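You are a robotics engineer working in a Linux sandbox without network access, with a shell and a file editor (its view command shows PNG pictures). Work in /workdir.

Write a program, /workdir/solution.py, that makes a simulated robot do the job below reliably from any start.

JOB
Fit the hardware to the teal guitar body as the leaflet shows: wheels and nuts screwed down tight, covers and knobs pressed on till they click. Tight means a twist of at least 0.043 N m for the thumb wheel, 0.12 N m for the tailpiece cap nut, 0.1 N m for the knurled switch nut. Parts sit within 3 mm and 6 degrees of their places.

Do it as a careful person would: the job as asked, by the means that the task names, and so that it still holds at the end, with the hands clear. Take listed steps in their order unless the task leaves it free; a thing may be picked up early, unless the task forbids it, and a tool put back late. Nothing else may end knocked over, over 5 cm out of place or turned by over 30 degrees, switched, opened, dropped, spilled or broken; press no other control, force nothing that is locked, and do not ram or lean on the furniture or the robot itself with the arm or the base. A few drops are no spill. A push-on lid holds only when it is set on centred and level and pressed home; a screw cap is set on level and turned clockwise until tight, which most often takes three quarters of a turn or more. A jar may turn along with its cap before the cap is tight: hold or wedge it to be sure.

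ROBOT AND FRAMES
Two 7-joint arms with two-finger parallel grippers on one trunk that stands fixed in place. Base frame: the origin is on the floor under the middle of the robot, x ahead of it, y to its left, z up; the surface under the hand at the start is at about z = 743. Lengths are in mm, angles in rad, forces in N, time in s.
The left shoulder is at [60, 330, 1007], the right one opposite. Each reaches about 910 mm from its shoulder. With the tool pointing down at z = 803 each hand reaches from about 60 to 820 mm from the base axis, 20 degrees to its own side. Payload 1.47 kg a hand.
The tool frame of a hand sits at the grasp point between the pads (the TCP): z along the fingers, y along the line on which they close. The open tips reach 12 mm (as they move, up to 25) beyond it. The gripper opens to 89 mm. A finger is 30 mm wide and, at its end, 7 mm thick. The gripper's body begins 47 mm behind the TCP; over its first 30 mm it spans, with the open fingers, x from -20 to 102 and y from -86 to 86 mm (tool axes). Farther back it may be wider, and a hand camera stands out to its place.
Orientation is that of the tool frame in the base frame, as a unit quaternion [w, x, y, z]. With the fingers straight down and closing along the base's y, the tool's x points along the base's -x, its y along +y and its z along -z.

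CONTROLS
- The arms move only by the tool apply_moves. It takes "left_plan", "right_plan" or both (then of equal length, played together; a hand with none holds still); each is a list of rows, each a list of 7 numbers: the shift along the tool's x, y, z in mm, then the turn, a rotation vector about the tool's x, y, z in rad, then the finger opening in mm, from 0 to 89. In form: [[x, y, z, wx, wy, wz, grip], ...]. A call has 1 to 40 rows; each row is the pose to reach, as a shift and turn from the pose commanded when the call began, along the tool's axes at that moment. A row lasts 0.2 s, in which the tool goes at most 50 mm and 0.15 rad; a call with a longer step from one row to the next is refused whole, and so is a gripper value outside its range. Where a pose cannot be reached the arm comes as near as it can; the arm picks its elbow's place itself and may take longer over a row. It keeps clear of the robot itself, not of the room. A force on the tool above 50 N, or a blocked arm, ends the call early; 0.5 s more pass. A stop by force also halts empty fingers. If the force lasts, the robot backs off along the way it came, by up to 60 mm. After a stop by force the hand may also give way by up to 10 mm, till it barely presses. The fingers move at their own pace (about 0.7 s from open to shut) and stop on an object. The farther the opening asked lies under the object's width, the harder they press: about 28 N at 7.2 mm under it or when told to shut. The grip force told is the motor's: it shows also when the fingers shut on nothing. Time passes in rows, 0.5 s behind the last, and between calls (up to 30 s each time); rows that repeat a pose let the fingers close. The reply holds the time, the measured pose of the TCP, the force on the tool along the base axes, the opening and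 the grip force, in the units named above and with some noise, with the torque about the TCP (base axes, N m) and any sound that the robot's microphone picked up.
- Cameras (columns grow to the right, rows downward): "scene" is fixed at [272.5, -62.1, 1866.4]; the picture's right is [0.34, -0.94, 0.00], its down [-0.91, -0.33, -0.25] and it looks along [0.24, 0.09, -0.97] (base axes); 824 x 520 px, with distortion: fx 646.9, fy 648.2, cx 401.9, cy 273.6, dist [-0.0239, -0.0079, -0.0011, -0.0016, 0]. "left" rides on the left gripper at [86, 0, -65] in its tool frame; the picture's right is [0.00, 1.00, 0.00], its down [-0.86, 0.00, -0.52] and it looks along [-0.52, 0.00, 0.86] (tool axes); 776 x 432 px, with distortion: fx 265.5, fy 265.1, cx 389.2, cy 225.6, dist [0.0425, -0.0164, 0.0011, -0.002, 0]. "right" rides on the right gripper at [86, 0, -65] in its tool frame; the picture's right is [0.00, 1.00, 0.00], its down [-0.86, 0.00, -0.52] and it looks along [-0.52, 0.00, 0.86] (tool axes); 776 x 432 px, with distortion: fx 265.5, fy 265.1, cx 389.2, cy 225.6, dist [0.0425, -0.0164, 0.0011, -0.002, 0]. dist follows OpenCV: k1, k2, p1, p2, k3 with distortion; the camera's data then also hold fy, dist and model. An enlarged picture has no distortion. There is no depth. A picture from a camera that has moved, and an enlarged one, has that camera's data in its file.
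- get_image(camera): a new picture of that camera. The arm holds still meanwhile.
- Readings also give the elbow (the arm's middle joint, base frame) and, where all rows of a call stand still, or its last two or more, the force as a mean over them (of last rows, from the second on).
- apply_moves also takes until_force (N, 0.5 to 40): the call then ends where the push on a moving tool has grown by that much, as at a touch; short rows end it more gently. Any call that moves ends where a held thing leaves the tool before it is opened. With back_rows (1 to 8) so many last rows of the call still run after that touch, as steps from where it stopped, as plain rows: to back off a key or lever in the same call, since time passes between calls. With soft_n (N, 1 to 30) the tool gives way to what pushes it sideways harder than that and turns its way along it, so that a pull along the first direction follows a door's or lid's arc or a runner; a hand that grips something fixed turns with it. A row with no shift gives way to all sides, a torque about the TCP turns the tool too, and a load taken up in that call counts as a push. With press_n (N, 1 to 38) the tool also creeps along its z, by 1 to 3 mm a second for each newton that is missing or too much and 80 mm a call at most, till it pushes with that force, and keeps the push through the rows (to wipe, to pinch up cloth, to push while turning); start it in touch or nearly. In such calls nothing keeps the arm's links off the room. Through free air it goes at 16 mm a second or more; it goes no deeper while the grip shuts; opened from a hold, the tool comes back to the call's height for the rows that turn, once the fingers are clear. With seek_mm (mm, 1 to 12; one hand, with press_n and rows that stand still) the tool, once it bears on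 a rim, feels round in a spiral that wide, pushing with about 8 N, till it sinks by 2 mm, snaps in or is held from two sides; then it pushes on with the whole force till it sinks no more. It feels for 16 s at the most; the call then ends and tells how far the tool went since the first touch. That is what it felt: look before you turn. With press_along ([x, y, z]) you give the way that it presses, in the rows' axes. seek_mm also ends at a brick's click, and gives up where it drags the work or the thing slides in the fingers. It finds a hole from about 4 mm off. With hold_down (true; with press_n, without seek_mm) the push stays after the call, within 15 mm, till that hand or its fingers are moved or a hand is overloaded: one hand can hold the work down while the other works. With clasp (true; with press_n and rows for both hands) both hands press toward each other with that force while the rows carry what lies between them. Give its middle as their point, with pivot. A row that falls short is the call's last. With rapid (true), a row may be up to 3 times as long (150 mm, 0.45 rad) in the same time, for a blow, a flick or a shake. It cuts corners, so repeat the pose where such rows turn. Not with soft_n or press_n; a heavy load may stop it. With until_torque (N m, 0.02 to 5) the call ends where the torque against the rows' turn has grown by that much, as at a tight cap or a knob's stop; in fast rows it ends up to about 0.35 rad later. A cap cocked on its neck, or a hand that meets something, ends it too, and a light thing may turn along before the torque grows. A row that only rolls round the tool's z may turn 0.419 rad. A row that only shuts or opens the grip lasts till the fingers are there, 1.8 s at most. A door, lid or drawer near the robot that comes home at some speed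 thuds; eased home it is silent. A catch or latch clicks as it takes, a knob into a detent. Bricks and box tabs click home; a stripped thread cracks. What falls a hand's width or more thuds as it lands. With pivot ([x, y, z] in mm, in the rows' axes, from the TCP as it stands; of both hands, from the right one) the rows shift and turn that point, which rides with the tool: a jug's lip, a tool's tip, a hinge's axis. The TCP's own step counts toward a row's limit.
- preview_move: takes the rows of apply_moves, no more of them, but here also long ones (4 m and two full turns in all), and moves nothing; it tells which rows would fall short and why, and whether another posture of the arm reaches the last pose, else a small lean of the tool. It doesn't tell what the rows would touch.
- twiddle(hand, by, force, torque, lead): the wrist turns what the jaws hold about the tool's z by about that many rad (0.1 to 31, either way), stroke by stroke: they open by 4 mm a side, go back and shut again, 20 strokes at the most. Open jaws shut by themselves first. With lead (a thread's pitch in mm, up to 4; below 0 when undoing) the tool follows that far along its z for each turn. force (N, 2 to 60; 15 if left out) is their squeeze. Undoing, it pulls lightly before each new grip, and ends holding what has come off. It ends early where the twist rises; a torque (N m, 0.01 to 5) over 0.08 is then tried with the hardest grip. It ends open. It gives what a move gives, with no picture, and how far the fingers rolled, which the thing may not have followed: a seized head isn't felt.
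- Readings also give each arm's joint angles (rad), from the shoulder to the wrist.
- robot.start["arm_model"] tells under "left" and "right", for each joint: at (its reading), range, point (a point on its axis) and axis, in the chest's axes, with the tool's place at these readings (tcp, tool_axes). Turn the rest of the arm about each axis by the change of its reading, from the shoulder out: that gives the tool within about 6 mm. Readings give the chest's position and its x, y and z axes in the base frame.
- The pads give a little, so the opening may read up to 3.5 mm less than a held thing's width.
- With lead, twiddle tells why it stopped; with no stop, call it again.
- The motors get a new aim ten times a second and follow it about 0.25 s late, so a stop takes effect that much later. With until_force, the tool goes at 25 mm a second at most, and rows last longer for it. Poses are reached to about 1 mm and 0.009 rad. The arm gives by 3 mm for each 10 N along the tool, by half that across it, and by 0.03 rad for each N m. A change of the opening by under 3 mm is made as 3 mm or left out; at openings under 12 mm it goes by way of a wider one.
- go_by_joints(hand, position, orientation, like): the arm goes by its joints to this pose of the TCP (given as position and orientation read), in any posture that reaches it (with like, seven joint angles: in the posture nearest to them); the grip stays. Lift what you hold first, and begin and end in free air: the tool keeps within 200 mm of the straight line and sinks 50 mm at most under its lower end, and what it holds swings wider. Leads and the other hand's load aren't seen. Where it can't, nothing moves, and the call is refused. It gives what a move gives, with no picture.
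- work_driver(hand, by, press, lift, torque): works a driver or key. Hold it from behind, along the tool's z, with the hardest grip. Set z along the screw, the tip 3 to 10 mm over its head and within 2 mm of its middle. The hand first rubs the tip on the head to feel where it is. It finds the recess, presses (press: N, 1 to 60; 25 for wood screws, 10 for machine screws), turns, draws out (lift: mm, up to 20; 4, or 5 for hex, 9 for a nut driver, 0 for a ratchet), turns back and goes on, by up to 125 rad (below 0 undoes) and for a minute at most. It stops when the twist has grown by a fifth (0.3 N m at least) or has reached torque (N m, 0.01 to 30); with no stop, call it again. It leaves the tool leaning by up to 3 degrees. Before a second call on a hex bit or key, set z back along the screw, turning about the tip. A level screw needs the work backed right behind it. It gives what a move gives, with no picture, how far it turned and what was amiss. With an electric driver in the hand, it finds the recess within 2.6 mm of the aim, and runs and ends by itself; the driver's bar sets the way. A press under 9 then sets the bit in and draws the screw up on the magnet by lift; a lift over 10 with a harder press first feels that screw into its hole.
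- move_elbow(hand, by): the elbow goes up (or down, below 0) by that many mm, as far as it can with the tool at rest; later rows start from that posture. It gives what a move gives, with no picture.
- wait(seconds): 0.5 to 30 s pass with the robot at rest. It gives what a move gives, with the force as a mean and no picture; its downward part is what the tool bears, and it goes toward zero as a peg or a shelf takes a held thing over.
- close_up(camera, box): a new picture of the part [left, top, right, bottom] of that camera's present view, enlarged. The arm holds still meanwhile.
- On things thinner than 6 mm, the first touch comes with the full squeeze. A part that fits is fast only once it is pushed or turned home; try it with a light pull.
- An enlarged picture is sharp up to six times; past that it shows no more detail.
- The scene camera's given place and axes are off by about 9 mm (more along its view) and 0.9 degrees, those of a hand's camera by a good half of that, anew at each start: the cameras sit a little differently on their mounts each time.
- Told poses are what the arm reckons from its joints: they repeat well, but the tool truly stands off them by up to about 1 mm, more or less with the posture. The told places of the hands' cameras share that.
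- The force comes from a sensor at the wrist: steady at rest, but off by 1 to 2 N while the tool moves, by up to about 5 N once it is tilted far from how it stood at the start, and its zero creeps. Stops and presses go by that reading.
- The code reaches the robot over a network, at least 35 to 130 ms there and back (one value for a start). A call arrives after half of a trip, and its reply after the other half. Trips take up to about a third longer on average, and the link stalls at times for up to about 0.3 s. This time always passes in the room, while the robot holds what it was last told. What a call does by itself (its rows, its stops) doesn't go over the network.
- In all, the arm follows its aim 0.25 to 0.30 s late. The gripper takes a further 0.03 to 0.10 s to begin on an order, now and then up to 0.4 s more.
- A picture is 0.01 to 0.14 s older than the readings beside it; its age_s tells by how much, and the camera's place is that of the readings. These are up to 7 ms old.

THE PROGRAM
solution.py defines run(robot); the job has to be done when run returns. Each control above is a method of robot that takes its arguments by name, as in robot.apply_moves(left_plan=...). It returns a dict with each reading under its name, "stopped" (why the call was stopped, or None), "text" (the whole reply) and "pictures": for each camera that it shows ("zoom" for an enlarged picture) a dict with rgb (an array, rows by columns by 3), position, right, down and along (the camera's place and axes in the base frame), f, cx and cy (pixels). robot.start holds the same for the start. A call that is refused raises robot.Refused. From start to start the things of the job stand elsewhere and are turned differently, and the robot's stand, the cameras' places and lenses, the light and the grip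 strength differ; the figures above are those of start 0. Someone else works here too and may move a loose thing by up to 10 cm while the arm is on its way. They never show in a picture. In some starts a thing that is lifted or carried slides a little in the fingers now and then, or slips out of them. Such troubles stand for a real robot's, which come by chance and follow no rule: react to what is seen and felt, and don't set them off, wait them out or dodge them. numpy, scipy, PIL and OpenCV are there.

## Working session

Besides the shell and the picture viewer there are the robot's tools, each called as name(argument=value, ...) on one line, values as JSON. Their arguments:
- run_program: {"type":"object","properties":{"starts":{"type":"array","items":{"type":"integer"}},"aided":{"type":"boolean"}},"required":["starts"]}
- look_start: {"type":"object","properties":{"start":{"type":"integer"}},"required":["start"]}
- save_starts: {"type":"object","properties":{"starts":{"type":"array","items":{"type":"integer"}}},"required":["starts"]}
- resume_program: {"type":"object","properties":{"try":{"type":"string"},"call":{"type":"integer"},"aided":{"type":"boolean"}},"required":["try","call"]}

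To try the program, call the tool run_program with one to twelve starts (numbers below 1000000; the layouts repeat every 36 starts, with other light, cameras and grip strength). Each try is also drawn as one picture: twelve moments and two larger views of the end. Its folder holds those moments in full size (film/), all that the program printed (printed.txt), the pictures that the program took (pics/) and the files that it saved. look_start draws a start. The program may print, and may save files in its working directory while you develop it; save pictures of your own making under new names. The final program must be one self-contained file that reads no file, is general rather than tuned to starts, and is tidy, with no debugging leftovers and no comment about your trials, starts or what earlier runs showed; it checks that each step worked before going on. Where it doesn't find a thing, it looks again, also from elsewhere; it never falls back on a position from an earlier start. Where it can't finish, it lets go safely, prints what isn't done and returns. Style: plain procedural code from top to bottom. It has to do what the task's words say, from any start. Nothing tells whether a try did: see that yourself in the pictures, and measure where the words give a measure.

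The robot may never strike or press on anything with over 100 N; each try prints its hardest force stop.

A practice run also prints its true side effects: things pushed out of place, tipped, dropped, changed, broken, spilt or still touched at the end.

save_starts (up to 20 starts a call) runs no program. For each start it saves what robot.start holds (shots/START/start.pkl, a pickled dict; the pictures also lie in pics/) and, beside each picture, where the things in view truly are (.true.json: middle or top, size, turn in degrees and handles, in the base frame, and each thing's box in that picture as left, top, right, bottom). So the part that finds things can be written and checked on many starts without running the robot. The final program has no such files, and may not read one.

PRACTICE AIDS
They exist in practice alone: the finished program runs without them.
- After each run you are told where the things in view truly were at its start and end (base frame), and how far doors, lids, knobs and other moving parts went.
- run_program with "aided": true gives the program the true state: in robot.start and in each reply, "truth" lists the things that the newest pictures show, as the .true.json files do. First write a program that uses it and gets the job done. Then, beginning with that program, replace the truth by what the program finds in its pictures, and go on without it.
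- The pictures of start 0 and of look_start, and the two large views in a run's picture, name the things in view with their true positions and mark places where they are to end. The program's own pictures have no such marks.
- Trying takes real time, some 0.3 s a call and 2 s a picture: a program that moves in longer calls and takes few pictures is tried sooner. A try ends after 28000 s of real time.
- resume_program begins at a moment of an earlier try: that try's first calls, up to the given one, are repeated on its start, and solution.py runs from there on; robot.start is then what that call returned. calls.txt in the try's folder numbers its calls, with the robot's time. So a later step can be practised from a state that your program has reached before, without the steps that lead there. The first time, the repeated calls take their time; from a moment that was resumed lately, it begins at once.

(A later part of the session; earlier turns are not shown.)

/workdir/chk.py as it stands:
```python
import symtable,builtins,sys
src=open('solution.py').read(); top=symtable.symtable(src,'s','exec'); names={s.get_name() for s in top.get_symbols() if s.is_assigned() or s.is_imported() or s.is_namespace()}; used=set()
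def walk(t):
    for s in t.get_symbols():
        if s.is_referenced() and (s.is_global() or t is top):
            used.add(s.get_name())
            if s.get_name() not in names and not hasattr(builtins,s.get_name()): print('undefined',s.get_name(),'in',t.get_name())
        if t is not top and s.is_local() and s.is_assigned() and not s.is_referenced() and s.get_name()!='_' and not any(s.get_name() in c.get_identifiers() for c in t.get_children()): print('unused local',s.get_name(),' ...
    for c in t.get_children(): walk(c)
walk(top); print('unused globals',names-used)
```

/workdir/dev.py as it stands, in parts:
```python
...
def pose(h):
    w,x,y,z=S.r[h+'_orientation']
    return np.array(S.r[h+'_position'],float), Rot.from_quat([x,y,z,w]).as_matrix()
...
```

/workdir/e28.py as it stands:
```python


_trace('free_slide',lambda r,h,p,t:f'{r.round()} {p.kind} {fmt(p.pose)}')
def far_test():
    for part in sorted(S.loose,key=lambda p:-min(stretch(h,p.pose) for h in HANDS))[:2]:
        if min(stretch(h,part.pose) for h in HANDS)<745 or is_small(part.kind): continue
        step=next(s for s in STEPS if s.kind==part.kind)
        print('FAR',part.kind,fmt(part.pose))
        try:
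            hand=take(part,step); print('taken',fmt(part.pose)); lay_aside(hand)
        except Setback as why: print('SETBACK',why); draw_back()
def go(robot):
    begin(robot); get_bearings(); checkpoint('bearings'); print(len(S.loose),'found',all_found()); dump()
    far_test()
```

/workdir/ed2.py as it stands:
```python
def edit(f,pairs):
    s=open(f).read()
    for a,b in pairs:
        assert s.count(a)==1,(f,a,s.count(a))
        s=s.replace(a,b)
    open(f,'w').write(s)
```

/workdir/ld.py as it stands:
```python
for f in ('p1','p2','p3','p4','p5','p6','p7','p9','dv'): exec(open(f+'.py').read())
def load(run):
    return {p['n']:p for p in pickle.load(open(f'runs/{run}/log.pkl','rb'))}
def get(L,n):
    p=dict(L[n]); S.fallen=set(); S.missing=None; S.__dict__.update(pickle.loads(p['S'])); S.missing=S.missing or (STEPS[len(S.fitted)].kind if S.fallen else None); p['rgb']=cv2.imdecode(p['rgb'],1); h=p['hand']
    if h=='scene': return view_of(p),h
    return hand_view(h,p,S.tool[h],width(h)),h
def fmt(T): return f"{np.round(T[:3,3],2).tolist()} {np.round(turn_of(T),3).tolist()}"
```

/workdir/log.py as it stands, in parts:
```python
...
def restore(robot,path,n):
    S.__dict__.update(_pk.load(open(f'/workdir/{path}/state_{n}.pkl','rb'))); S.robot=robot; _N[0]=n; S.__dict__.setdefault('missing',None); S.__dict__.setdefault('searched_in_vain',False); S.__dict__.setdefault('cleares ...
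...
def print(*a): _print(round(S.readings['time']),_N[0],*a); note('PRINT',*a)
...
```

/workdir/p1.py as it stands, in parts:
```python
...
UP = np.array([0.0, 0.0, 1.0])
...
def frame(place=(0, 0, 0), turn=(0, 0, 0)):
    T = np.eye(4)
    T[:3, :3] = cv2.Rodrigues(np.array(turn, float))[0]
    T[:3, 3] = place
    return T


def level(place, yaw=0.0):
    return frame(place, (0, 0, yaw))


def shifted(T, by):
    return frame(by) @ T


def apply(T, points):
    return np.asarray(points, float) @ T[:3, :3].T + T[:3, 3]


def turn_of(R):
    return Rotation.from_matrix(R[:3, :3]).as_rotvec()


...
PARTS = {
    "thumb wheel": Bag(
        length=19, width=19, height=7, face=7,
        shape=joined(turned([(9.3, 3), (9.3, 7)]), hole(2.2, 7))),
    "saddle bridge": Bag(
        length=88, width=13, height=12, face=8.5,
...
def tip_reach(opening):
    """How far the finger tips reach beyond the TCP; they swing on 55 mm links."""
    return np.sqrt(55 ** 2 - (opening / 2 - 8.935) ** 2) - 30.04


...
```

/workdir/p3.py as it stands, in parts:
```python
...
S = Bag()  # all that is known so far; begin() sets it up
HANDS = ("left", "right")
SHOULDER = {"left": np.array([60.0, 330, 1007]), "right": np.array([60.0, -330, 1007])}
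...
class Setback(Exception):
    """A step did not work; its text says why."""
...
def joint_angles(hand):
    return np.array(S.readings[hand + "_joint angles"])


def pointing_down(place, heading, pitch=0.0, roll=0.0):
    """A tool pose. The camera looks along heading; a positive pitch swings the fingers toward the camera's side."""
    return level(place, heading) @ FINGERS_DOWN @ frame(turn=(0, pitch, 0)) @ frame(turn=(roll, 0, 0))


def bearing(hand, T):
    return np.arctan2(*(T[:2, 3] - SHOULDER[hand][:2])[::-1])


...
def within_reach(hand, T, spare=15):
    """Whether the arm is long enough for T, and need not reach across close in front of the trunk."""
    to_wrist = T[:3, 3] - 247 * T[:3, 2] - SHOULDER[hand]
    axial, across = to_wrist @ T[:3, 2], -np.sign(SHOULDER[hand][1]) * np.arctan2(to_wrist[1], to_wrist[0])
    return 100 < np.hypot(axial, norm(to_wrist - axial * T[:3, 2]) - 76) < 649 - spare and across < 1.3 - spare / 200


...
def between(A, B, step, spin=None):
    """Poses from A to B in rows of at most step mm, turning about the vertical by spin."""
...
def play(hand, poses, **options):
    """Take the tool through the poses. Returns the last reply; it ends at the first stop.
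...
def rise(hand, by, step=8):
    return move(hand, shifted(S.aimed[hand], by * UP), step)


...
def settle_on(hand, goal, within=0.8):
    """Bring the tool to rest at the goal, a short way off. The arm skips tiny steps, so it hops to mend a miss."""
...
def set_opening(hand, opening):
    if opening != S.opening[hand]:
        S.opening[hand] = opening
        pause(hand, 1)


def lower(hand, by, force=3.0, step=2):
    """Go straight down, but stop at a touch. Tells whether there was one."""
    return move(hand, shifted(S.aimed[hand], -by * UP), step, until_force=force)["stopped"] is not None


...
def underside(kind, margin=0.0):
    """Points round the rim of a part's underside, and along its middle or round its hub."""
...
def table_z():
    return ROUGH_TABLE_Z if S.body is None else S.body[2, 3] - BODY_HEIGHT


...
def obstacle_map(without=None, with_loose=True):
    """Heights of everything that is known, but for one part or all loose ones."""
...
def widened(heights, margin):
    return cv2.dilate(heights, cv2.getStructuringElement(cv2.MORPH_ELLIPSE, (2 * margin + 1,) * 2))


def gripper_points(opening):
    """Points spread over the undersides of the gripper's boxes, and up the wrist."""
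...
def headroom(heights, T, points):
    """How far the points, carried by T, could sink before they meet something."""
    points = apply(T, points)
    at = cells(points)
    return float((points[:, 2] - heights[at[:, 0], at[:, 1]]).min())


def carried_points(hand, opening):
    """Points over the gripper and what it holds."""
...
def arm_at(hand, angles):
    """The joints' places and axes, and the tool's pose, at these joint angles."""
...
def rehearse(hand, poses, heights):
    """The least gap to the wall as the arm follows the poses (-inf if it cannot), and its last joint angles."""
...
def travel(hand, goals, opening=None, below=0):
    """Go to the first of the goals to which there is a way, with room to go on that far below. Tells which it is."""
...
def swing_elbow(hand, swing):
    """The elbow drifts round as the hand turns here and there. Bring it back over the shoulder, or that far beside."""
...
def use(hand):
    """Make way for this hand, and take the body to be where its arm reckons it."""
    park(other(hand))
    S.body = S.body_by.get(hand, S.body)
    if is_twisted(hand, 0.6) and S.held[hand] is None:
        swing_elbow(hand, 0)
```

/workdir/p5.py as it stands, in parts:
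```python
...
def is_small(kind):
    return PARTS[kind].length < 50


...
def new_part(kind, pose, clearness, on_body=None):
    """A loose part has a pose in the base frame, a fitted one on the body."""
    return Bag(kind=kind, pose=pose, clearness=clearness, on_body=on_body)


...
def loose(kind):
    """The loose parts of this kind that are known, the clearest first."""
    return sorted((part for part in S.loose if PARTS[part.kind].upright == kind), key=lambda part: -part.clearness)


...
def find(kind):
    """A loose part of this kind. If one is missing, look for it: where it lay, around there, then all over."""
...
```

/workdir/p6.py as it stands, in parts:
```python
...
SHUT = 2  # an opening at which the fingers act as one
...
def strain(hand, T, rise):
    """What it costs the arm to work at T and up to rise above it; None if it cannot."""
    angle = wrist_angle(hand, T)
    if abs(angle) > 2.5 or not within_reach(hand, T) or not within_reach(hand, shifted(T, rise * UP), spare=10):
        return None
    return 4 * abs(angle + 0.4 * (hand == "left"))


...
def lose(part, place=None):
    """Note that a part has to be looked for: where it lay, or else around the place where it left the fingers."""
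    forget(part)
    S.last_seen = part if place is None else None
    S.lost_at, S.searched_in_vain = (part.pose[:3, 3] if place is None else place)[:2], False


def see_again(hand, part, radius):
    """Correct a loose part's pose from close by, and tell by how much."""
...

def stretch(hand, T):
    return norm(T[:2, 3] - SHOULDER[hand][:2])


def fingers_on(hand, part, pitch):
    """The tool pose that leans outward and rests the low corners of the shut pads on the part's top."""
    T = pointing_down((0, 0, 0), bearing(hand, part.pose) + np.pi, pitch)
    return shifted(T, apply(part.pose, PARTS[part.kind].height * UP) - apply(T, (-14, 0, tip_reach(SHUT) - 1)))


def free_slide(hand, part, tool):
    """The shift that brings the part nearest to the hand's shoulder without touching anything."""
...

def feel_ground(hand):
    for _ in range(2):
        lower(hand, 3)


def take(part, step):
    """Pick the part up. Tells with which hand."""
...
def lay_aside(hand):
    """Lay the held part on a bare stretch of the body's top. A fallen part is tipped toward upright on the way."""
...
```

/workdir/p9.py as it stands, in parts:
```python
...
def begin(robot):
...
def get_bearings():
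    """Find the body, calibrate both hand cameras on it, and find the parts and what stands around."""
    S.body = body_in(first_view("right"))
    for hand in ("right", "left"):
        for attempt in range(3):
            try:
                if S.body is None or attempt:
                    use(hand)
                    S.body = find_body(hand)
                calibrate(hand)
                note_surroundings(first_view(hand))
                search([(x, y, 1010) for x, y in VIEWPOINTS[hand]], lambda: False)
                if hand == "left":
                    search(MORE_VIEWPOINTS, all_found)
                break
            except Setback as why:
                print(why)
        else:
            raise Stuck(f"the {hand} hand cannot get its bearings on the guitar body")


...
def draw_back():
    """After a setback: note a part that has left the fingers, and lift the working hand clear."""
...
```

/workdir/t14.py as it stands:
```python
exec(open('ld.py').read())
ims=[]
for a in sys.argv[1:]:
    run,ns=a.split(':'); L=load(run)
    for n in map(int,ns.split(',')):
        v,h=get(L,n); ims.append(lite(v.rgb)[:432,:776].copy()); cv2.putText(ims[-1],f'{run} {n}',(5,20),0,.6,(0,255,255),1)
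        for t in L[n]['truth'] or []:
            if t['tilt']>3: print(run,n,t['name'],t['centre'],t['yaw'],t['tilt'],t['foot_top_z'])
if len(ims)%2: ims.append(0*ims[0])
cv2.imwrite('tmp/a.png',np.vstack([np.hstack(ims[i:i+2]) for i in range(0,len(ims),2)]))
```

run_program(starts=[21,22,24,31,26,13], aided=true)

```text
start 21: the program ran to its end; ended at 237 s after 185 calls; force stops 0; side effects: none; picture: runs/043_start21/film.png
truly, at the start (base frame, mm): saddle bridge middle [515.0, 389.0, 746.0], turned -24.0 degrees; tailpiece middle [693.0, 263.0, 746.0], turned -1.0 degrees; switch ring middle [571.0, 287.0, 756.0], turned -90.0 degrees; soapbar pickup middle [431.0, -326.0, 751.0], turned -92.0 degrees; soapbar pickup middle [532.0, -346.0, 751.0], turned -157.0 degrees; knurled switch nut middle [571.0, 237.0, 756.0], turned -90.0 degrees; soapbar cover middle [911.0, 222.0, 747.0], turned -103.0 degrees; thumb wheel middle [343.0, 75.0, 743.0], turned 161.0 degrees; tailpiece cap nut middle [447.0, 357.0, 747.0], turned -84.0 degrees; soapbar cover middle [673.0, -344.0, 747.0], turned -138.0 degrees; thumb wheel middle [645.0, 223.0, 743.0], turned -70.0 degrees; tailpiece cap nut middle [797.0, 220.0, 747.0], turned -98.0 degrees; gold knob middle [714.0, 354.0, 747.0], turned -60.0 degrees; black knob middle [652.0, 318.0, 747.0], turned 179.0 degrees; gold knob middle [581.0, 362.0, 747.0], turned -155.0 degrees; black knob middle [400.0, 222.0, 747.0], turned -100.0 degrees
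truly, at the end (base frame, mm): saddle bridge middle [515.0, 389.0, 746.0], turned -24.0 degrees; tailpiece middle [693.0, 263.0, 746.0], turned -1.0 degrees; switch ring middle [571.0, 287.0, 756.0], turned -90.0 degrees; soapbar pickup middle [431.0, -326.0, 751.0], turned -92.0 degrees; soapbar pickup middle [532.0, -346.0, 751.0], turned -157.0 degrees; knurled switch nut middle [571.0, 237.0, 756.0], turned -90.0 degrees; soapbar cover middle [911.0, 222.0, 747.0], turned -103.0 degrees; thumb wheel middle [343.0, 75.0, 743.0], turned 161.0 degrees; tailpiece cap nut middle [447.0, 357.0, 747.0], turned -84.0 degrees; soapbar cover middle [673.0, -344.0, 747.0], turned -138.0 degrees; thumb wheel middle [645.0, 223.0, 743.0], turned -70.0 degrees; tailpiece cap nut middle [797.0, 220.0, 747.0], turned -98.0 degrees; gold knob middle [714.0, 354.0, 747.0], turned -60.0 degrees; black knob middle [652.0, 318.0, 747.0], turned 179.0 degrees; gold knob middle [581.0, 362.0, 747.0], turned -155.0 degrees; black knob middle [400.0, 222.0, 747.0], turned -100.0 degrees
227 185 16 found True
227 185 FAR cover [911.9, 221.79, 740.49] [-0.003, 0.0, 2.908]
227 185 SETBACK the left hand has no free way

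start 22: the program ran to its end; ended at 269 s after 186 calls; force stops 0; side effects: none; picture: runs/043_start22/film.png
truly, at the start (base frame, mm): saddle bridge middle [457.0, 455.0, 746.0], turned -54.0 degrees; tailpiece middle [872.0, 265.0, 746.0], turned -12.0 degrees; switch ring middle [521.0, 287.0, 756.0], turned -90.0 degrees; soapbar pickup middle [400.0, -338.0, 751.0], turned -70.0 degrees; soapbar pickup middle [531.0, -348.0, 751.0], turned -85.0 degrees; knurled switch nut middle [521.0, 237.0, 756.0], turned -90.0 degrees; soapbar cover middle [623.0, 332.0, 747.0], turned -156.0 degrees; thumb wheel middle [663.0, 259.0, 743.0], turned -176.0 degrees; tailpiece cap nut middle [681.0, 323.0, 747.0], turned -175.0 degrees; soapbar cover middle [786.0, -321.0, 747.0], turned -100.0 degrees; thumb wheel middle [348.0, 250.0, 743.0], turned -128.0 degrees; tailpiece cap nut middle [453.0, 197.0, 747.0], turned -10.0 degrees; gold knob middle [528.0, 385.0, 747.0], turned -135.0 degrees; black knob middle [293.0, 149.0, 747.0], turned 50.0 degrees; gold knob middle [611.0, 240.0, 747.0], turned -30.0 degrees; black knob middle [361.0, 347.0, 747.0], turned -93.0 degrees
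truly, at the end (base frame, mm): saddle bridge middle [457.0, 455.0, 746.0], turned -54.0 degrees; tailpiece middle [535.0, 102.0, 791.0], turned -90.0 degrees; switch ring middle [521.0, 287.0, 756.0], turned -90.0 degrees; soapbar pickup middle [400.0, -338.0, 751.0], turned -70.0 degrees; soapbar pickup middle [531.0, -348.0, 751.0], turned -85.0 degrees; knurled switch nut middle [521.0, 237.0, 756.0], turned -90.0 degrees; soapbar cover middle [623.0, 332.0, 747.0], turned -156.0 degrees; thumb wheel middle [663.0, 259.0, 743.0], turned -176.0 degrees; tailpiece cap nut middle [681.0, 323.0, 747.0], turned -175.0 degrees; soapbar cover middle [786.0, -321.0, 747.0], turned -100.0 degrees; thumb wheel middle [348.0, 250.0, 743.0], turned -128.0 degrees; tailpiece cap nut middle [453.0, 197.0, 747.0], turned -10.0 degrees; gold knob middle [528.0, 385.0, 747.0], turned -135.0 degrees; black knob middle [293.0, 149.0, 747.0], turned 50.0 degrees; gold knob middle [611.0, 240.0, 747.0], turned -30.0 degrees; black knob middle [361.0, 347.0, 747.0], turned -93.0 degrees
206 164 16 found True
206 164 FAR tailpiece [871.8, 265.56, 739.05] [-0.001, 0.001, 1.359]
258 181 taken [741.46, 264.79, 739.66] [-0.001, 0.001, 1.318]

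start 24: the program ran to its end; ended at 267 s after 216 calls; force stops 0; side effects: none; picture: runs/043_start24/film.png
truly, at the start (base frame, mm): saddle bridge middle [883.0, 306.0, 746.0], turned 57.0 degrees; tailpiece middle [682.0, 314.0, 746.0], turned 7.0 degrees; switch ring middle [623.0, 349.0, 756.0], turned -90.0 degrees; soapbar pickup middle [417.0, -297.0, 751.0], turned 86.0 degrees; soapbar pickup middle [590.0, -280.0, 751.0], turned 1.0 degrees; knurled switch nut middle [622.0, 299.0, 756.0], turned -90.0 degrees; soapbar cover middle [752.0, 347.0, 747.0], turned 20.0 degrees; thumb wheel middle [522.0, 479.0, 743.0], turned 30.0 degrees; tailpiece cap nut middle [466.0, 265.0, 747.0], turned 119.0 degrees; soapbar cover middle [692.0, -287.0, 747.0], turned -113.0 degrees; thumb wheel middle [788.0, 232.0, 743.0], turned -164.0 degrees; tailpiece cap nut middle [525.0, 296.0, 755.0], turned 69.0 degrees; gold knob middle [395.0, 419.0, 747.0], turned -95.0 degrees; black knob middle [505.0, 432.0, 747.0], turned -135.0 degrees; gold knob middle [344.0, 135.0, 747.0], turned 76.0 degrees; black knob middle [376.0, 364.0, 747.0], turned -29.0 degrees
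truly, at the end (base frame, mm): saddle bridge middle [585.0, 152.0, 791.0], turned 90.0 degrees; tailpiece middle [682.0, 314.0, 746.0], turned 7.0 degrees; switch ring middle [623.0, 349.0, 756.0], turned -90.0 degrees; soapbar pickup middle [417.0, -297.0, 751.0], turned 86.0 degrees; soapbar pickup middle [590.0, -280.0, 751.0], turned 1.0 degrees; knurled switch nut middle [622.0, 299.0, 756.0], turned -90.0 degrees; soapbar cover middle [752.0, 347.0, 747.0], turned 20.0 degrees; thumb wheel middle [522.0, 479.0, 743.0], turned 30.0 degrees; tailpiece cap nut middle [466.0, 265.0, 747.0], turned 119.0 degrees; soapbar cover middle [692.0, -287.0, 747.0], turned -113.0 degrees; thumb wheel middle [788.0, 232.0, 743.0], turned -164.0 degrees; tailpiece cap nut middle [525.0, 296.0, 755.0], turned 69.0 degrees; gold knob middle [395.0, 419.0, 747.0], turned -95.0 degrees; black knob middle [505.0, 432.0, 747.0], turned -135.0 degrees; gold knob middle [344.0, 135.0, 747.0], turned 76.0 degrees; black knob middle [376.0, 364.0, 747.0], turned -29.0 degrees
209 192 16 found True
209 192 FAR saddle bridge [882.02, 305.88, 740.13] [0.0, 0.001, 2.567]
257 211 taken [798.03, 250.59, 740.34] [0.001, -0.001, 2.623]

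start 31: the program ran to its end; ended at 279 s after 201 calls; force stops 0; side effects: none; picture: runs/043_start31/film.png
truly, at the start (base frame, mm): saddle bridge middle [582.0, 314.0, 746.0], turned 3.0 degrees; tailpiece middle [541.0, 470.0, 746.0], turned 176.0 degrees; switch ring middle [517.0, 337.0, 756.0], turned -94.0 degrees; soapbar pickup middle [360.0, -298.0, 751.0], turned -82.0 degrees; soapbar pickup middle [512.0, -271.0, 751.0], turned -93.0 degrees; knurled switch nut middle [514.0, 287.0, 756.0], turned -94.0 degrees; soapbar cover middle [824.0, 310.0, 747.0], turned -167.0 degrees; thumb wheel middle [652.0, 407.0, 743.0], turned -95.0 degrees; tailpiece cap nut middle [624.0, 263.0, 747.0], turned 85.0 degrees; soapbar cover middle [618.0, -282.0, 747.0], turned -153.0 degrees; thumb wheel middle [716.0, 278.0, 743.0], turned -1.0 degrees; tailpiece cap nut middle [378.0, 378.0, 747.0], turned 5.0 degrees; gold knob middle [430.0, 449.0, 747.0], turned 159.0 degrees; black knob middle [493.0, 420.0, 747.0], turned 56.0 degrees; gold knob middle [335.0, 449.0, 747.0], turned -134.0 degrees; black knob middle [631.0, 340.0, 747.0], turned -4.0 degrees
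truly, at the end (base frame, mm): saddle bridge middle [582.0, 314.0, 746.0], turned 3.0 degrees; tailpiece middle [541.0, 470.0, 746.0], turned 176.0 degrees; switch ring middle [517.0, 337.0, 756.0], turned -94.0 degrees; soapbar pickup middle [360.0, -298.0, 751.0], turned -82.0 degrees; soapbar pickup middle [512.0, -271.0, 751.0], turned -93.0 degrees; knurled switch nut middle [514.0, 287.0, 756.0], turned -94.0 degrees; soapbar cover middle [490.0, 150.0, 792.0], turned 90.0 degrees; thumb wheel middle [652.0, 407.0, 743.0], turned -95.0 degrees; tailpiece cap nut middle [624.0, 263.0, 747.0], turned 85.0 degrees; soapbar cover middle [618.0, -282.0, 747.0], turned -153.0 degrees; thumb wheel middle [716.0, 278.0, 743.0], turned -1.0 degrees; tailpiece cap nut middle [378.0, 378.0, 747.0], turned 5.0 degrees; gold knob middle [430.0, 449.0, 747.0], turned 159.0 degrees; black knob middle [493.0, 420.0, 747.0], turned 56.0 degrees; gold knob middle [335.0, 449.0, 747.0], turned -134.0 degrees; black knob middle [631.0, 340.0, 747.0], turned -4.0 degrees
218 177 16 found True
218 177 FAR cover [823.93, 309.72, 739.44] [0.001, 0.001, 1.808]
268 196 taken [758.3, 310.16, 739.94] [-0.002, 0.002, 1.872]

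start 26: the program ran to its end; ended at 319 s after 207 calls; force stops 0; side effects: none; picture: runs/043_start26/film.png
truly, at the start (base frame, mm): saddle bridge middle [686.0, 116.0, 746.0], turned 3.0 degrees; tailpiece middle [808.0, 265.0, 746.0], turned -61.0 degrees; switch ring middle [545.0, 234.0, 756.0], turned -91.0 degrees; soapbar pickup middle [330.0, -371.0, 751.0], turned 62.0 degrees; soapbar pickup middle [539.0, -383.0, 751.0], turned 8.0 degrees; knurled switch nut middle [544.0, 184.0, 756.0], turned -91.0 degrees; soapbar cover middle [630.0, 239.0, 747.0], turned -84.0 degrees; thumb wheel middle [317.0, 175.0, 743.0], turned -40.0 degrees; tailpiece cap nut middle [360.0, 194.0, 747.0], turned 62.0 degrees; soapbar cover middle [812.0, -293.0, 747.0], turned 65.0 degrees; thumb wheel middle [439.0, 339.0, 743.0], turned 10.0 degrees; tailpiece cap nut middle [579.0, 325.0, 747.0], turned 39.0 degrees; gold knob middle [341.0, 277.0, 747.0], turned 29.0 degrees; black knob middle [406.0, 249.0, 747.0], turned 91.0 degrees; gold knob middle [688.0, 333.0, 747.0], turned 162.0 degrees; black knob middle [293.0, 38.0, 747.0], turned -50.0 degrees
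truly, at the end (base frame, mm): tailpiece middle [590.0, -5.0, 791.0], turned -120.0 degrees; switch ring middle [545.0, 234.0, 756.0], turned -91.0 degrees; soapbar pickup middle [330.0, -371.0, 751.0], turned 62.0 degrees; soapbar pickup middle [539.0, -383.0, 751.0], turned 8.0 degrees; knurled switch nut middle [544.0, 184.0, 756.0], turned -91.0 degrees; soapbar cover middle [630.0, 239.0, 747.0], turned -84.0 degrees; thumb wheel middle [317.0, 175.0, 743.0], turned -40.0 degrees; tailpiece cap nut middle [360.0, 194.0, 747.0], turned 62.0 degrees; soapbar cover middle [535.0, 52.0, 792.0], turned 120.0 degrees; thumb wheel middle [439.0, 339.0, 743.0], turned 10.0 degrees; tailpiece cap nut middle [579.0, 325.0, 747.0], turned 39.0 degrees; gold knob middle [341.0, 277.0, 747.0], turned 29.0 degrees; black knob middle [406.0, 249.0, 747.0], turned 91.0 degrees; gold knob middle [688.0, 333.0, 747.0], turned 162.0 degrees; black knob middle [293.0, 38.0, 747.0], turned -50.0 degrees; guitar body middle [490.0, -101.0, 780.0], turned -90.0 degrees
211 159 16 found True
211 159 FAR cover [811.14, -293.06, 739.45] [0.001, -0.0, 2.709]
262 179 taken [757.89, -295.2, 739.72] [0.004, -0.001, 2.7]
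276 184 FAR tailpiece [808.38, 265.52, 739.38] [-0.0, 0.0, 0.504]
309 202 taken [737.68, 264.49, 739.37] [-0.0, 0.001, 0.5]

start 13: the program ran to its end; ended at 266 s after 203 calls; force stops 0; side effects: none; picture: runs/043_start13/film.png
truly, at the start (base frame, mm): saddle bridge middle [643.0, 415.0, 746.0], turned 8.0 degrees; tailpiece middle [541.0, 469.0, 746.0], turned -117.0 degrees; switch ring middle [581.0, 339.0, 756.0], turned -89.0 degrees; soapbar pickup middle [410.0, -274.0, 751.0], turned -91.0 degrees; soapbar pickup middle [522.0, -295.0, 751.0], turned 131.0 degrees; knurled switch nut middle [582.0, 289.0, 756.0], turned -89.0 degrees; soapbar cover middle [823.0, 311.0, 747.0], turned -35.0 degrees; thumb wheel middle [366.0, 308.0, 743.0], turned 93.0 degrees; tailpiece cap nut middle [539.0, 242.0, 749.0], turned -91.0 degrees; soapbar cover middle [706.0, -272.0, 747.0], turned 112.0 degrees; thumb wheel middle [644.0, 296.0, 743.0], turned -2.0 degrees; tailpiece cap nut middle [434.0, 395.0, 747.0], turned 46.0 degrees; gold knob middle [348.0, 205.0, 747.0], turned 71.0 degrees; black knob middle [357.0, 388.0, 747.0], turned -31.0 degrees; gold knob middle [801.0, 393.0, 747.0], turned -87.0 degrees; black knob middle [721.0, 329.0, 747.0], turned -136.0 degrees
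truly, at the end (base frame, mm): saddle bridge middle [643.0, 415.0, 746.0], turned 8.0 degrees; tailpiece middle [541.0, 469.0, 746.0], turned -117.0 degrees; switch ring middle [581.0, 339.0, 756.0], turned -89.0 degrees; soapbar pickup middle [410.0, -274.0, 751.0], turned -91.0 degrees; soapbar pickup middle [522.0, -295.0, 751.0], turned 131.0 degrees; knurled switch nut middle [582.0, 289.0, 756.0], turned -89.0 degrees; soapbar cover middle [539.0, 150.0, 792.0], turned -90.0 degrees; thumb wheel middle [366.0, 308.0, 743.0], turned 93.0 degrees; tailpiece cap nut middle [539.0, 242.0, 749.0], turned -91.0 degrees; soapbar cover middle [706.0, -272.0, 747.0], turned 112.0 degrees; thumb wheel middle [644.0, 296.0, 743.0], turned -2.0 degrees; tailpiece cap nut middle [434.0, 395.0, 747.0], turned 46.0 degrees; gold knob middle [348.0, 205.0, 747.0], turned 71.0 degrees; black knob middle [357.0, 388.0, 747.0], turned -31.0 degrees; gold knob middle [801.0, 393.0, 747.0], turned -87.0 degrees; black knob middle [721.0, 329.0, 747.0], turned -136.0 degrees
208 179 16 found True
208 179 FAR cover [820.98, 310.83, 738.83] [-0.0, 0.001, 0.958]
256 198 taken [759.17, 290.21, 739.31] [-0.002, 0.004, 0.9]
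```

```bash
cd /workdir; ./tr 043_start22 165 186 200; cat > t69.py <<'EOF'
exec(open('ld.py').read())
import glob
f=glob.glob('runs/043_start21/state_*.pkl')[0]
S.__dict__.update(pickle.load(open(f,'rb')))
print(fmt(S.body),fmt(S.leaflet),S.wall)
print('leaflet corners',apply(S.leaflet,[(0,211,0),(147,211,0)]))
p=max(S.loose,key=lambda p:p.pose[0,3]); hand='left'
pitches=[q for q in (0.45,0.6,0.75,0.9,1.05) if strain(hand,fingers_on(hand,p,q),50) is not None]
print(pitches,free_slide(hand,p,fingers_on(hand,p,pitches[0])))
H=widened(obstacle_map(),10)
for q in pitches:
    T=shifted(fingers_on(hand,p,q),40*UP)
    print(q,fmt(T),headroom(H,T,carried_points(hand,60)),headroom(H,T,gripper_points(60)),headroom(H,T,gripper_points(2)),rehearse(hand,between(S.aimed[hand],T,30),H))
print(fmt(S.aimed[hand]))
EOF
python t69.py
```

```text
165 230.6 l travel [869.9,266.1,818.6] F [0.3,0.3,0.4] w 59.7 
   > see_again tailpiece change 0.92 clear 0.99 [871.06,265.21,739.21] [-0.0,-0.0,1.359]
   > free_slide [-130.   -0.    0.] tailpiece [871.06,265.21,739.21] [-0.0,-0.0,1.359]
167 232.5 l settle_on [869.6,265.2,781.9] F [0.2,0.3,0.3] w 1.3 
168 234.1 l lower [870.0,265.0,780.0] F [1.0,0.7,0.9] w 1.3 r4 TOUCH
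169 239.3 l draw_nearer [743.9,265.7,780.2] F [3.3,0.6,7.7] w 1.3 
170 241.0 l rise [739.8,265.0,812.6] F [0.7,0.2,0.3] w 1.3 
171 244.1 l rise [739.0,265.2,1020.3] F [0.4,0.2,0.5] w 1.3 
172 245.8 go_by_j l swing_elbow [489.4,164.7,1020.8] F [-0.1,0.4,0.6] w 1.3 
173 250.0 l travel [745.0,266.2,814.3] F [0.4,0.4,0.4] w 41.2 
   > approach tailpiece left cost 5 pitch 2.4085970874555704e-20 opening 31.9 [745.49,265.61,739.21] [-0.0,-0.0,1.359]
   > see_again tailpiece change 5.91 clear 0.99 [741.85,264.64,739.7] [-0.001,0.001,1.317]
175 251.7 l settle_on [741.2,264.1,779.3] F [0.4,0.4,0.5] w 31.4 
   > see_again tailpiece change 0.47 clear 0.99 [741.46,264.79,739.66] [-0.001,0.001,1.318]
177 252.9 l settle_on [741.8,265.2,778.7] F [0.4,0.2,0.2] w 31.4 
178 255.0 l lower [741.6,264.9,765.0] F [0.5,0.3,0.4] w 31.4 
179 256.0 l pause [741.6,264.9,765.1] F [0.3,0.3,0.5] w 18.2 
180 257.1 l pause [741.6,264.9,765.1] F [0.4,0.4,0.3] w 18.2 
181 258.5 l rise [741.2,264.8,784.8] F [0.1,0.3,-0.8] w 18.2 
PRINT taken [741.46,264.79,739.66] [-0.001,0.001,1.318]
182 262.8 l travel [534.7,102.5,819.9] F [0.2,0.4,-0.6] w 18.2 
183 264.8 l lower [534.7,102.3,810.0] F [0.2,0.7,0.0] w 18.2 r6 TOUCH
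184 266.0 l lower [534.9,102.1,810.0] F [0.6,0.5,0.2] w 18.2 r3 TOUCH
185 267.0 l pause [534.9,102.1,809.9] F [0.6,0.6,0.3] w 25.7 
186 268.7 l rise [534.9,102.3,844.9] F [0.3,0.4,0.1] w 25.7 
[540.2, -70.06, 785.7] [0.001, -0.003, -0.001] [749.76, -65.0, 739.61] [0.0, 0.0, 0.06] 545.9962891372695
leaflet corners [[737.11186704 145.61660306 739.61288685]
 [883.84734641 154.43131202 739.61288685]]
[0.9, 1.05] [-152.85383826   47.28323307    0.        ]
0.9 [902.33, 223.01, 819.99] [2.775, -0.176, 1.34] -207.04760807431535 -184.35703408446648 39.28700451665475 (-inf, array([ 0.08268603,  0.55787094, -0.00877957,  1.73814492, -0.01507242,
        0.11075511,  0.02186177]))
1.05 [898.66, 223.47, 818.27] [2.66, -0.168, 1.541] -208.91221483405275 -183.52417125468173 38.93275350415331 (-inf, array([ 0.07456441,  0.46739302, -0.01063076,  1.83193962, -0.01295664,
        0.10160154,  0.01923645]))
[729.72, 300.7, 980.14] [2.965, -0.062, 1.003]
```

```bash
cd /workdir && cat > t69.py <<'EOF'
exec(open('ld.py').read())
import glob
f=glob.glob('runs/043_start21/state_*.pkl')[0]
S.__dict__.update(pickle.load(open(f,'rb')))
hand='left'
for x in (850,870,890,905,920,930):
    p=new_part('cover',level((x,330,table_z()),np.pi/2),1); out=[]
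    for q in np.arange(0.4,1.1,0.1):
        T=fingers_on(hand,p,q)
        if not within_reach(hand,T,4): continue
        a=joint_angles(hand)
        for G in between(S.aimed[hand],T,10)+[T]*3:
            for _ in range(2):
                pl,ax,C=arm_at(hand,a); miss=np.r_[G[:3,3]-C[:3,3],turn_of(G@inv(C))]
                a=a+pinv(np.c_[np.cross(ax,C[:3,3]-pl),ax].T)@miss
        spare=max(s for s in range(4,120) if within_reach(hand,T,s))
        out.append(f'{q:.1f}: sp{spare} j6 {a[5]:.2f}')
    print(x-60,out)
print(S.arm_model['left']['range'])
EOF
python t69.py
```

```text
790 ['0.4: sp20 j6 0.67', '0.5: sp41 j6 0.44', '0.6: sp59 j6 0.24', '0.7: sp74 j6 0.06', '0.8: sp85 j6 -0.12', '0.9: sp93 j6 -0.29', '1.0: sp96 j6 -0.45']
810 ['0.5: sp21 j6 0.54', '0.6: sp39 j6 0.32', '0.7: sp54 j6 0.13', '0.8: sp65 j6 -0.06', '0.9: sp73 j6 -0.22', '1.0: sp77 j6 -0.38']
830 ['0.6: sp19 j6 0.42', '0.7: sp34 j6 0.21', '0.8: sp46 j6 0.02', '0.9: sp54 j6 -0.15', '1.0: sp58 j6 -0.31']
845 ['0.6: sp4 j6 0.54', '0.7: sp19 j6 0.28', '0.8: sp31 j6 0.08', '0.9: sp39 j6 -0.09', '1.0: sp43 j6 -0.26']
860 ['0.7: sp4 j6 0.40', '0.8: sp16 j6 0.17', '0.9: sp24 j6 -0.02', '1.0: sp29 j6 -0.19']
870 ['0.8: sp6 j6 0.25', '0.9: sp15 j6 0.04', '1.0: sp19 j6 -0.13']
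[[-3.05433, 3.05433], [-2.02458, 2.05949], [-3.05433, 3.05433], [-0.05236, 3.15905], [-3.05433, 3.05433], [-1.65806, 3.10669], [-3.05433, 3.05433]]
```

```bash
cd /workdir && python - <<'EOF'
s=open('p6.py').read()
a=s.index('def stretch(hand, T):'); b=s.index('def feel_ground(hand):')
new='''def stretch(hand, place):
    return norm(place[:2] - SHOULDER[hand][:2])


def finger_rest(hand, part):
    """The point on the part's top at which the hand drags it."""
    size = PARTS[part.kind]
    shares = (0,) if is_small(part.kind) else (0, -0.25, 0.25)
    spots = [(apply(part.pose, (share * size.length, 0, size.height)), 30 * abs(share)) for share in shares]
    return min(spots, key=lambda spot: stretch(hand, spot[0]) + spot[1])[0]


def fingers_on(hand, place):
    """The tool pose that sets the low corners of the shut pads on a place. It leans outward as far as it has to."""
    for pitch in np.arange(0.4, 0.92, 0.05):
        T = pointing_down((0, 0, 0), bearing(hand, frame(place)) + np.pi, pitch)
        T = shifted(T, place - apply(T, (-14, 0, tip_reach(SHUT) - 1)))
        if within_reach(hand, T, spare=12):
            break
    return T


def free_slide(hand, part):
    """The shift that brings the part nearest to easy reach without touching anything."""
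    heights, place, slides = widened(obstacle_map(without=part), 3), part.pose[:3, 3], [np.zeros(3)]
    points = np.r_[apply(part.pose, underside(part.kind)) + 1.5 * UP,
                   apply(fingers_on(hand, finger_rest(hand, part)), gripper_points(SHUT))]
    for turn in (0, -0.3, -0.6) if hand == "right" else (0, -0.3, 0.3, -0.6, 0.6):  # not toward the table's open edge
        for length in range(10, 200, 10):
            slide = length * np.array([-np.cos(turn), -np.sin(turn), 0])
            if headroom(heights, frame(slide), points) < 0 or stretch(hand, place + slide) < 680:
                break
            slides.append(slide)
    return min(slides, key=lambda slide: stretch(hand, place + slide) + 0.3 * norm(slide))


def draw_nearer(part):
    """If the part lies too far out for a sure grasp, slide it toward the robot under the finger tips."""
    hand = min(HANDS, key=lambda one: stretch(one, part.pose[:3, 3]))
    if stretch(hand, part.pose[:3, 3]) < (780 if is_small(part.kind) else 730) or norm(free_slide(hand, part)) < 25:
        return
    use(hand)
    swing_elbow(hand, 0)
    set_opening(hand, SHUT)
    try:
        travel(hand, [fingers_on(hand, finger_rest(hand, part) + (-50, 0, 45))])
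    except NoWay:
        return
    see_again(hand, part, 14)
    spot, slide = finger_rest(hand, part), free_slide(hand, part)
    settle_on(hand, fingers_on(hand, spot + 4 * UP), within=1.5)
    lower(hand, 7)
    start = S.aimed[hand]
    poses = [start] * 4 + between(start, fingers_on(hand, spot + slide), 7)
    play(hand, poses + poses[-1:] * 2, press_n=8, press_along=(-start[2, :3]).tolist())
    part.pose = shifted(part.pose, slide)
    rise(hand, 40)


'''
open('p6.py','w').write(s[:a]+new+s[b:])
s=open('e28.py').read()
s=s.replace("lambda r,h,p,t:","lambda r,h,p:").replace("stretch(h,p.pose)","stretch(h,p.pose[:3,3])").replace("stretch(h,part.pose)","stretch(h,part.pose[:3,3])").replace("<745 or is_small(part.kind)","<730")
s=s.replace("    begin(robot); get_bearings();","""    if robot.start['time']>1:
        restore(robot,'runs/043_start21',185); far_test(); return
    begin(robot); get_bearings();""")
open('e28.py','w').write(s)
EOF
./mk log.py e28.py && python chk.py | grep undefined; awk 'length>120' p?.py; ls runs/043_start21
```

```text
calls.txt
film
film.png
log.pkl
pics
printed.txt
solution.py
state_185.pkl
trace.txt
```

resume_program(try="043_start21", call=185, aided=true)

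```text
start 21: the program ran to its end; ended at 283 s after 26 calls; force stops 0; side effects: none; picture: runs/044_start21/film.png
truly, at the start (base frame, mm): saddle bridge middle [515.0, 389.0, 746.0], turned -24.0 degrees; tailpiece middle [693.0, 263.0, 746.0], turned -1.0 degrees; switch ring middle [571.0, 287.0, 756.0], turned -90.0 degrees; soapbar pickup middle [431.0, -326.0, 751.0], turned -92.0 degrees; soapbar pickup middle [532.0, -346.0, 751.0], turned -157.0 degrees; knurled switch nut middle [571.0, 237.0, 756.0], turned -90.0 degrees; soapbar cover middle [911.0, 222.0, 747.0], turned -103.0 degrees; thumb wheel middle [343.0, 75.0, 743.0], turned 161.0 degrees; tailpiece cap nut middle [447.0, 357.0, 747.0], turned -84.0 degrees; soapbar cover middle [673.0, -344.0, 747.0], turned -138.0 degrees; thumb wheel middle [645.0, 223.0, 743.0], turned -70.0 degrees; tailpiece cap nut middle [797.0, 220.0, 747.0], turned -98.0 degrees; gold knob middle [714.0, 354.0, 747.0], turned -60.0 degrees; black knob middle [652.0, 318.0, 747.0], turned 179.0 degrees; gold knob middle [581.0, 362.0, 747.0], turned -155.0 degrees; black knob middle [400.0, 222.0, 747.0], turned -100.0 degrees
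truly, at the end (base frame, mm): saddle bridge middle [515.0, 389.0, 746.0], turned -24.0 degrees; tailpiece middle [693.0, 263.0, 746.0], turned -1.0 degrees; switch ring middle [571.0, 287.0, 756.0], turned -90.0 degrees; soapbar pickup middle [431.0, -326.0, 751.0], turned -92.0 degrees; soapbar pickup middle [532.0, -346.0, 751.0], turned -157.0 degrees; knurled switch nut middle [571.0, 237.0, 756.0], turned -90.0 degrees; soapbar cover middle [870.0, 297.0, 747.0], turned -116.0 degrees; thumb wheel middle [343.0, 75.0, 743.0], turned 161.0 degrees; tailpiece cap nut middle [447.0, 357.0, 747.0], turned -84.0 degrees; soapbar cover middle [673.0, -344.0, 747.0], turned -138.0 degrees; thumb wheel middle [645.0, 223.0, 743.0], turned -70.0 degrees; tailpiece cap nut middle [640.0, 45.0, 792.0], turned -98.0 degrees; gold knob middle [714.0, 354.0, 747.0], turned -60.0 degrees; black knob middle [652.0, 318.0, 747.0], turned 179.0 degrees; gold knob middle [581.0, 362.0, 747.0], turned -155.0 degrees; black knob middle [400.0, 222.0, 747.0], turned -100.0 degrees
227 185 FAR cover [911.9, 221.79, 740.49] [-0.003, 0.0, 2.908]
260 196 SETBACK the cover is not where it was
260 196 FAR cap nut [797.57, 220.36, 740.35] [0.0, -0.0, 0.0]
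272 206 taken [797.21, 220.29, 740.92] [-0.0, 0.0, -0.0]
```

```bash
cd /workdir && ./tr 044_start21 185 200 220; python t14.py 044_start21:190,196; ls runs/044_start21/film
```

```text
186 239.4 l travel [490.5,165.6,1020.6] F [0.5,-0.8,0.1] w 88.3 
187 240.4 go_by_j l swing_elbow [489.4,164.7,1020.4] F [0.5,-0.8,0.0] w 88.3 
188 241.8 l pause [489.4,164.7,1020.4] F [0.6,-0.9,0.1] w 2.8 
189 245.2 l travel [845.5,228.3,828.1] F [0.1,-0.7,0.3] w 2.8 
   > see_again cover change 0.63 clear 1.00 [911.35,221.75,740.6] [-0.0,0.0,2.907]
   > free_slide [-153.   47.    0.] cover [911.35,221.75,740.6] [-0.0,0.0,2.907]
191 247.4 l settle_on [889.1,228.2,785.8] F [0.1,-0.5,0.2] w 2.8 
192 248.9 l lower [889.6,227.5,779.0] F [0.0,-0.5,0.2] w 2.8 
193 255.3 l draw_nearer [745.7,273.2,769.0] F [3.2,-1.3,6.2] w 2.8 
194 256.9 l rise [741.1,273.8,800.9] F [0.2,-0.6,0.2] w 2.8 
195 259.5 l travel [758.8,269.1,819.8] F [0.6,-0.7,0.2] w 59.1 
   > approach cover left cost 3 pitch 1.0484345422299559e-24 opening 49.2 [758.5,269.04,740.6] [-0.0,0.0,2.907]
PRINT SETBACK the cover is not where it was
PRINT FAR cap nut [797.57,220.36,740.35] [0.0,-0.0,0.0]
197 261.2 l travel [758.3,269.1,871.7] F [0.4,-0.6,-0.3] w 59.1 
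198 263.6 l travel [797.0,219.8,821.4] F [0.2,-0.6,0.4] w 39.1 
   > approach cap nut left cost 52 pitch 0.3 opening 28.9 [797.57,220.36,740.35] [0.0,-0.0,0.0]
   > see_again cap nut change 0.38 clear 1.00 [797.24,220.26,740.5] [0.0,0.0,0.0]
200 265.2 l settle_on [796.9,220.4,786.0] F [0.1,-0.6,0.3] w 29.2 
00_0s.png
01_19s.png
02_38s.png
03_56s.png
04_72s.png
05_92s.png
06_118s.png
07_144s.png
08_176s.png
09_206s.png
10_245s.png
11_283s.png
```

View /workdir/tmp/a.png

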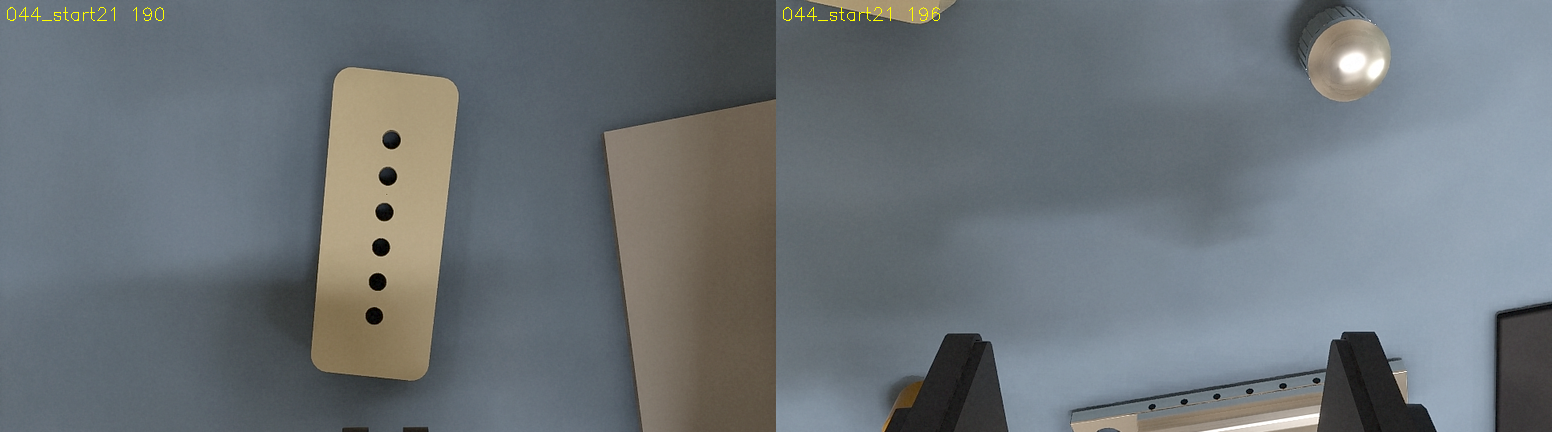

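```bash
cd /workdir && python - <<'EOF'
from ed2 import edit
edit('p6.py',[
("""    lower(hand, 7)
    start = S.aimed[hand]
""","""    if not lower(hand, 8):
        lose(part)
        raise Setback(f"the fingers did not feel the {part.kind}")
    start = S.aimed[hand]
"""),
])
s=open('e28.py').read()
a=s.index("        try:"); b=s.index("def go")
s=s[:a]+"""        for attempt in range(3):
            try:
                if attempt: draw_back(); find(part.kind); part=max(loose(part.kind),key=lambda p:p.pose[0,3])
                hand=take(part,step); print('taken',fmt(part.pose)); lay_aside(hand); break
            except Setback as why: print('SETBACK',why)
"""+s[b:]
s=s.replace("[:2]:","[:1]:")
open('e28.py','w').write(s)
EOF
./mk log.py e28.py && python chk.py | grep undefined; awk 'length>120' p?.py
```

```text
(no output)
```

resume_program(try="043_start21", call=185, aided=true)

```text
start 21: the program ran to its end; ended at 387 s after 125 calls; force stops 0; side effects: none; picture: runs/045_start21/film.png
truly, at the start (base frame, mm): saddle bridge middle [515.0, 389.0, 746.0], turned -24.0 degrees; tailpiece middle [693.0, 263.0, 746.0], turned -1.0 degrees; switch ring middle [571.0, 287.0, 756.0], turned -90.0 degrees; soapbar pickup middle [431.0, -326.0, 751.0], turned -92.0 degrees; soapbar pickup middle [532.0, -346.0, 751.0], turned -157.0 degrees; knurled switch nut middle [571.0, 237.0, 756.0], turned -90.0 degrees; soapbar cover middle [911.0, 222.0, 747.0], turned -103.0 degrees; thumb wheel middle [343.0, 75.0, 743.0], turned 161.0 degrees; tailpiece cap nut middle [447.0, 357.0, 747.0], turned -84.0 degrees; soapbar cover middle [673.0, -344.0, 747.0], turned -138.0 degrees; thumb wheel middle [645.0, 223.0, 743.0], turned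 -70.0 degrees; tailpiece cap nut middle [797.0, 220.0, 747.0], turned -98.0 degrees; gold knob middle [714.0, 354.0, 747.0], turned -60.0 degrees; black knob middle [652.0, 318.0, 747.0], turned 179.0 degrees; gold knob middle [581.0, 362.0, 747.0], turned -155.0 degrees; black knob middle [400.0, 222.0, 747.0], turned -100.0 degrees
truly, at the end (base frame, mm): saddle bridge middle [515.0, 389.0, 746.0], turned -24.0 degrees; tailpiece middle [693.0, 263.0, 746.0], turned -1.0 degrees; switch ring middle [571.0, 287.0, 756.0], turned -90.0 degrees; soapbar pickup middle [431.0, -326.0, 751.0], turned -92.0 degrees; soapbar pickup middle [532.0, -346.0, 751.0], turned -157.0 degrees; knurled switch nut middle [571.0, 237.0, 756.0], turned -90.0 degrees; soapbar cover middle [640.0, 45.0, 792.0], turned -90.0 degrees; thumb wheel middle [343.0, 75.0, 743.0], turned 161.0 degrees; tailpiece cap nut middle [447.0, 357.0, 747.0], turned -84.0 degrees; soapbar cover middle [673.0, -344.0, 747.0], turned -138.0 degrees; thumb wheel middle [645.0, 223.0, 743.0], turned -70.0 degrees; tailpiece cap nut middle [797.0, 220.0, 747.0], turned -98.0 degrees; gold knob middle [714.0, 354.0, 747.0], turned -60.0 degrees; black knob middle [652.0, 318.0, 747.0], turned 179.0 degrees; gold knob middle [581.0, 362.0, 747.0], turned -155.0 degrees; black knob middle [400.0, 222.0, 747.0], turned -100.0 degrees
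227 185 FAR cover [911.9, 221.79, 740.49] [-0.003, 0.0, 2.908]
249 192 SETBACK the fingers did not feel the cover
376 305 taken [755.02, 385.68, 740.44] [0.002, -0.0, 2.884]
```

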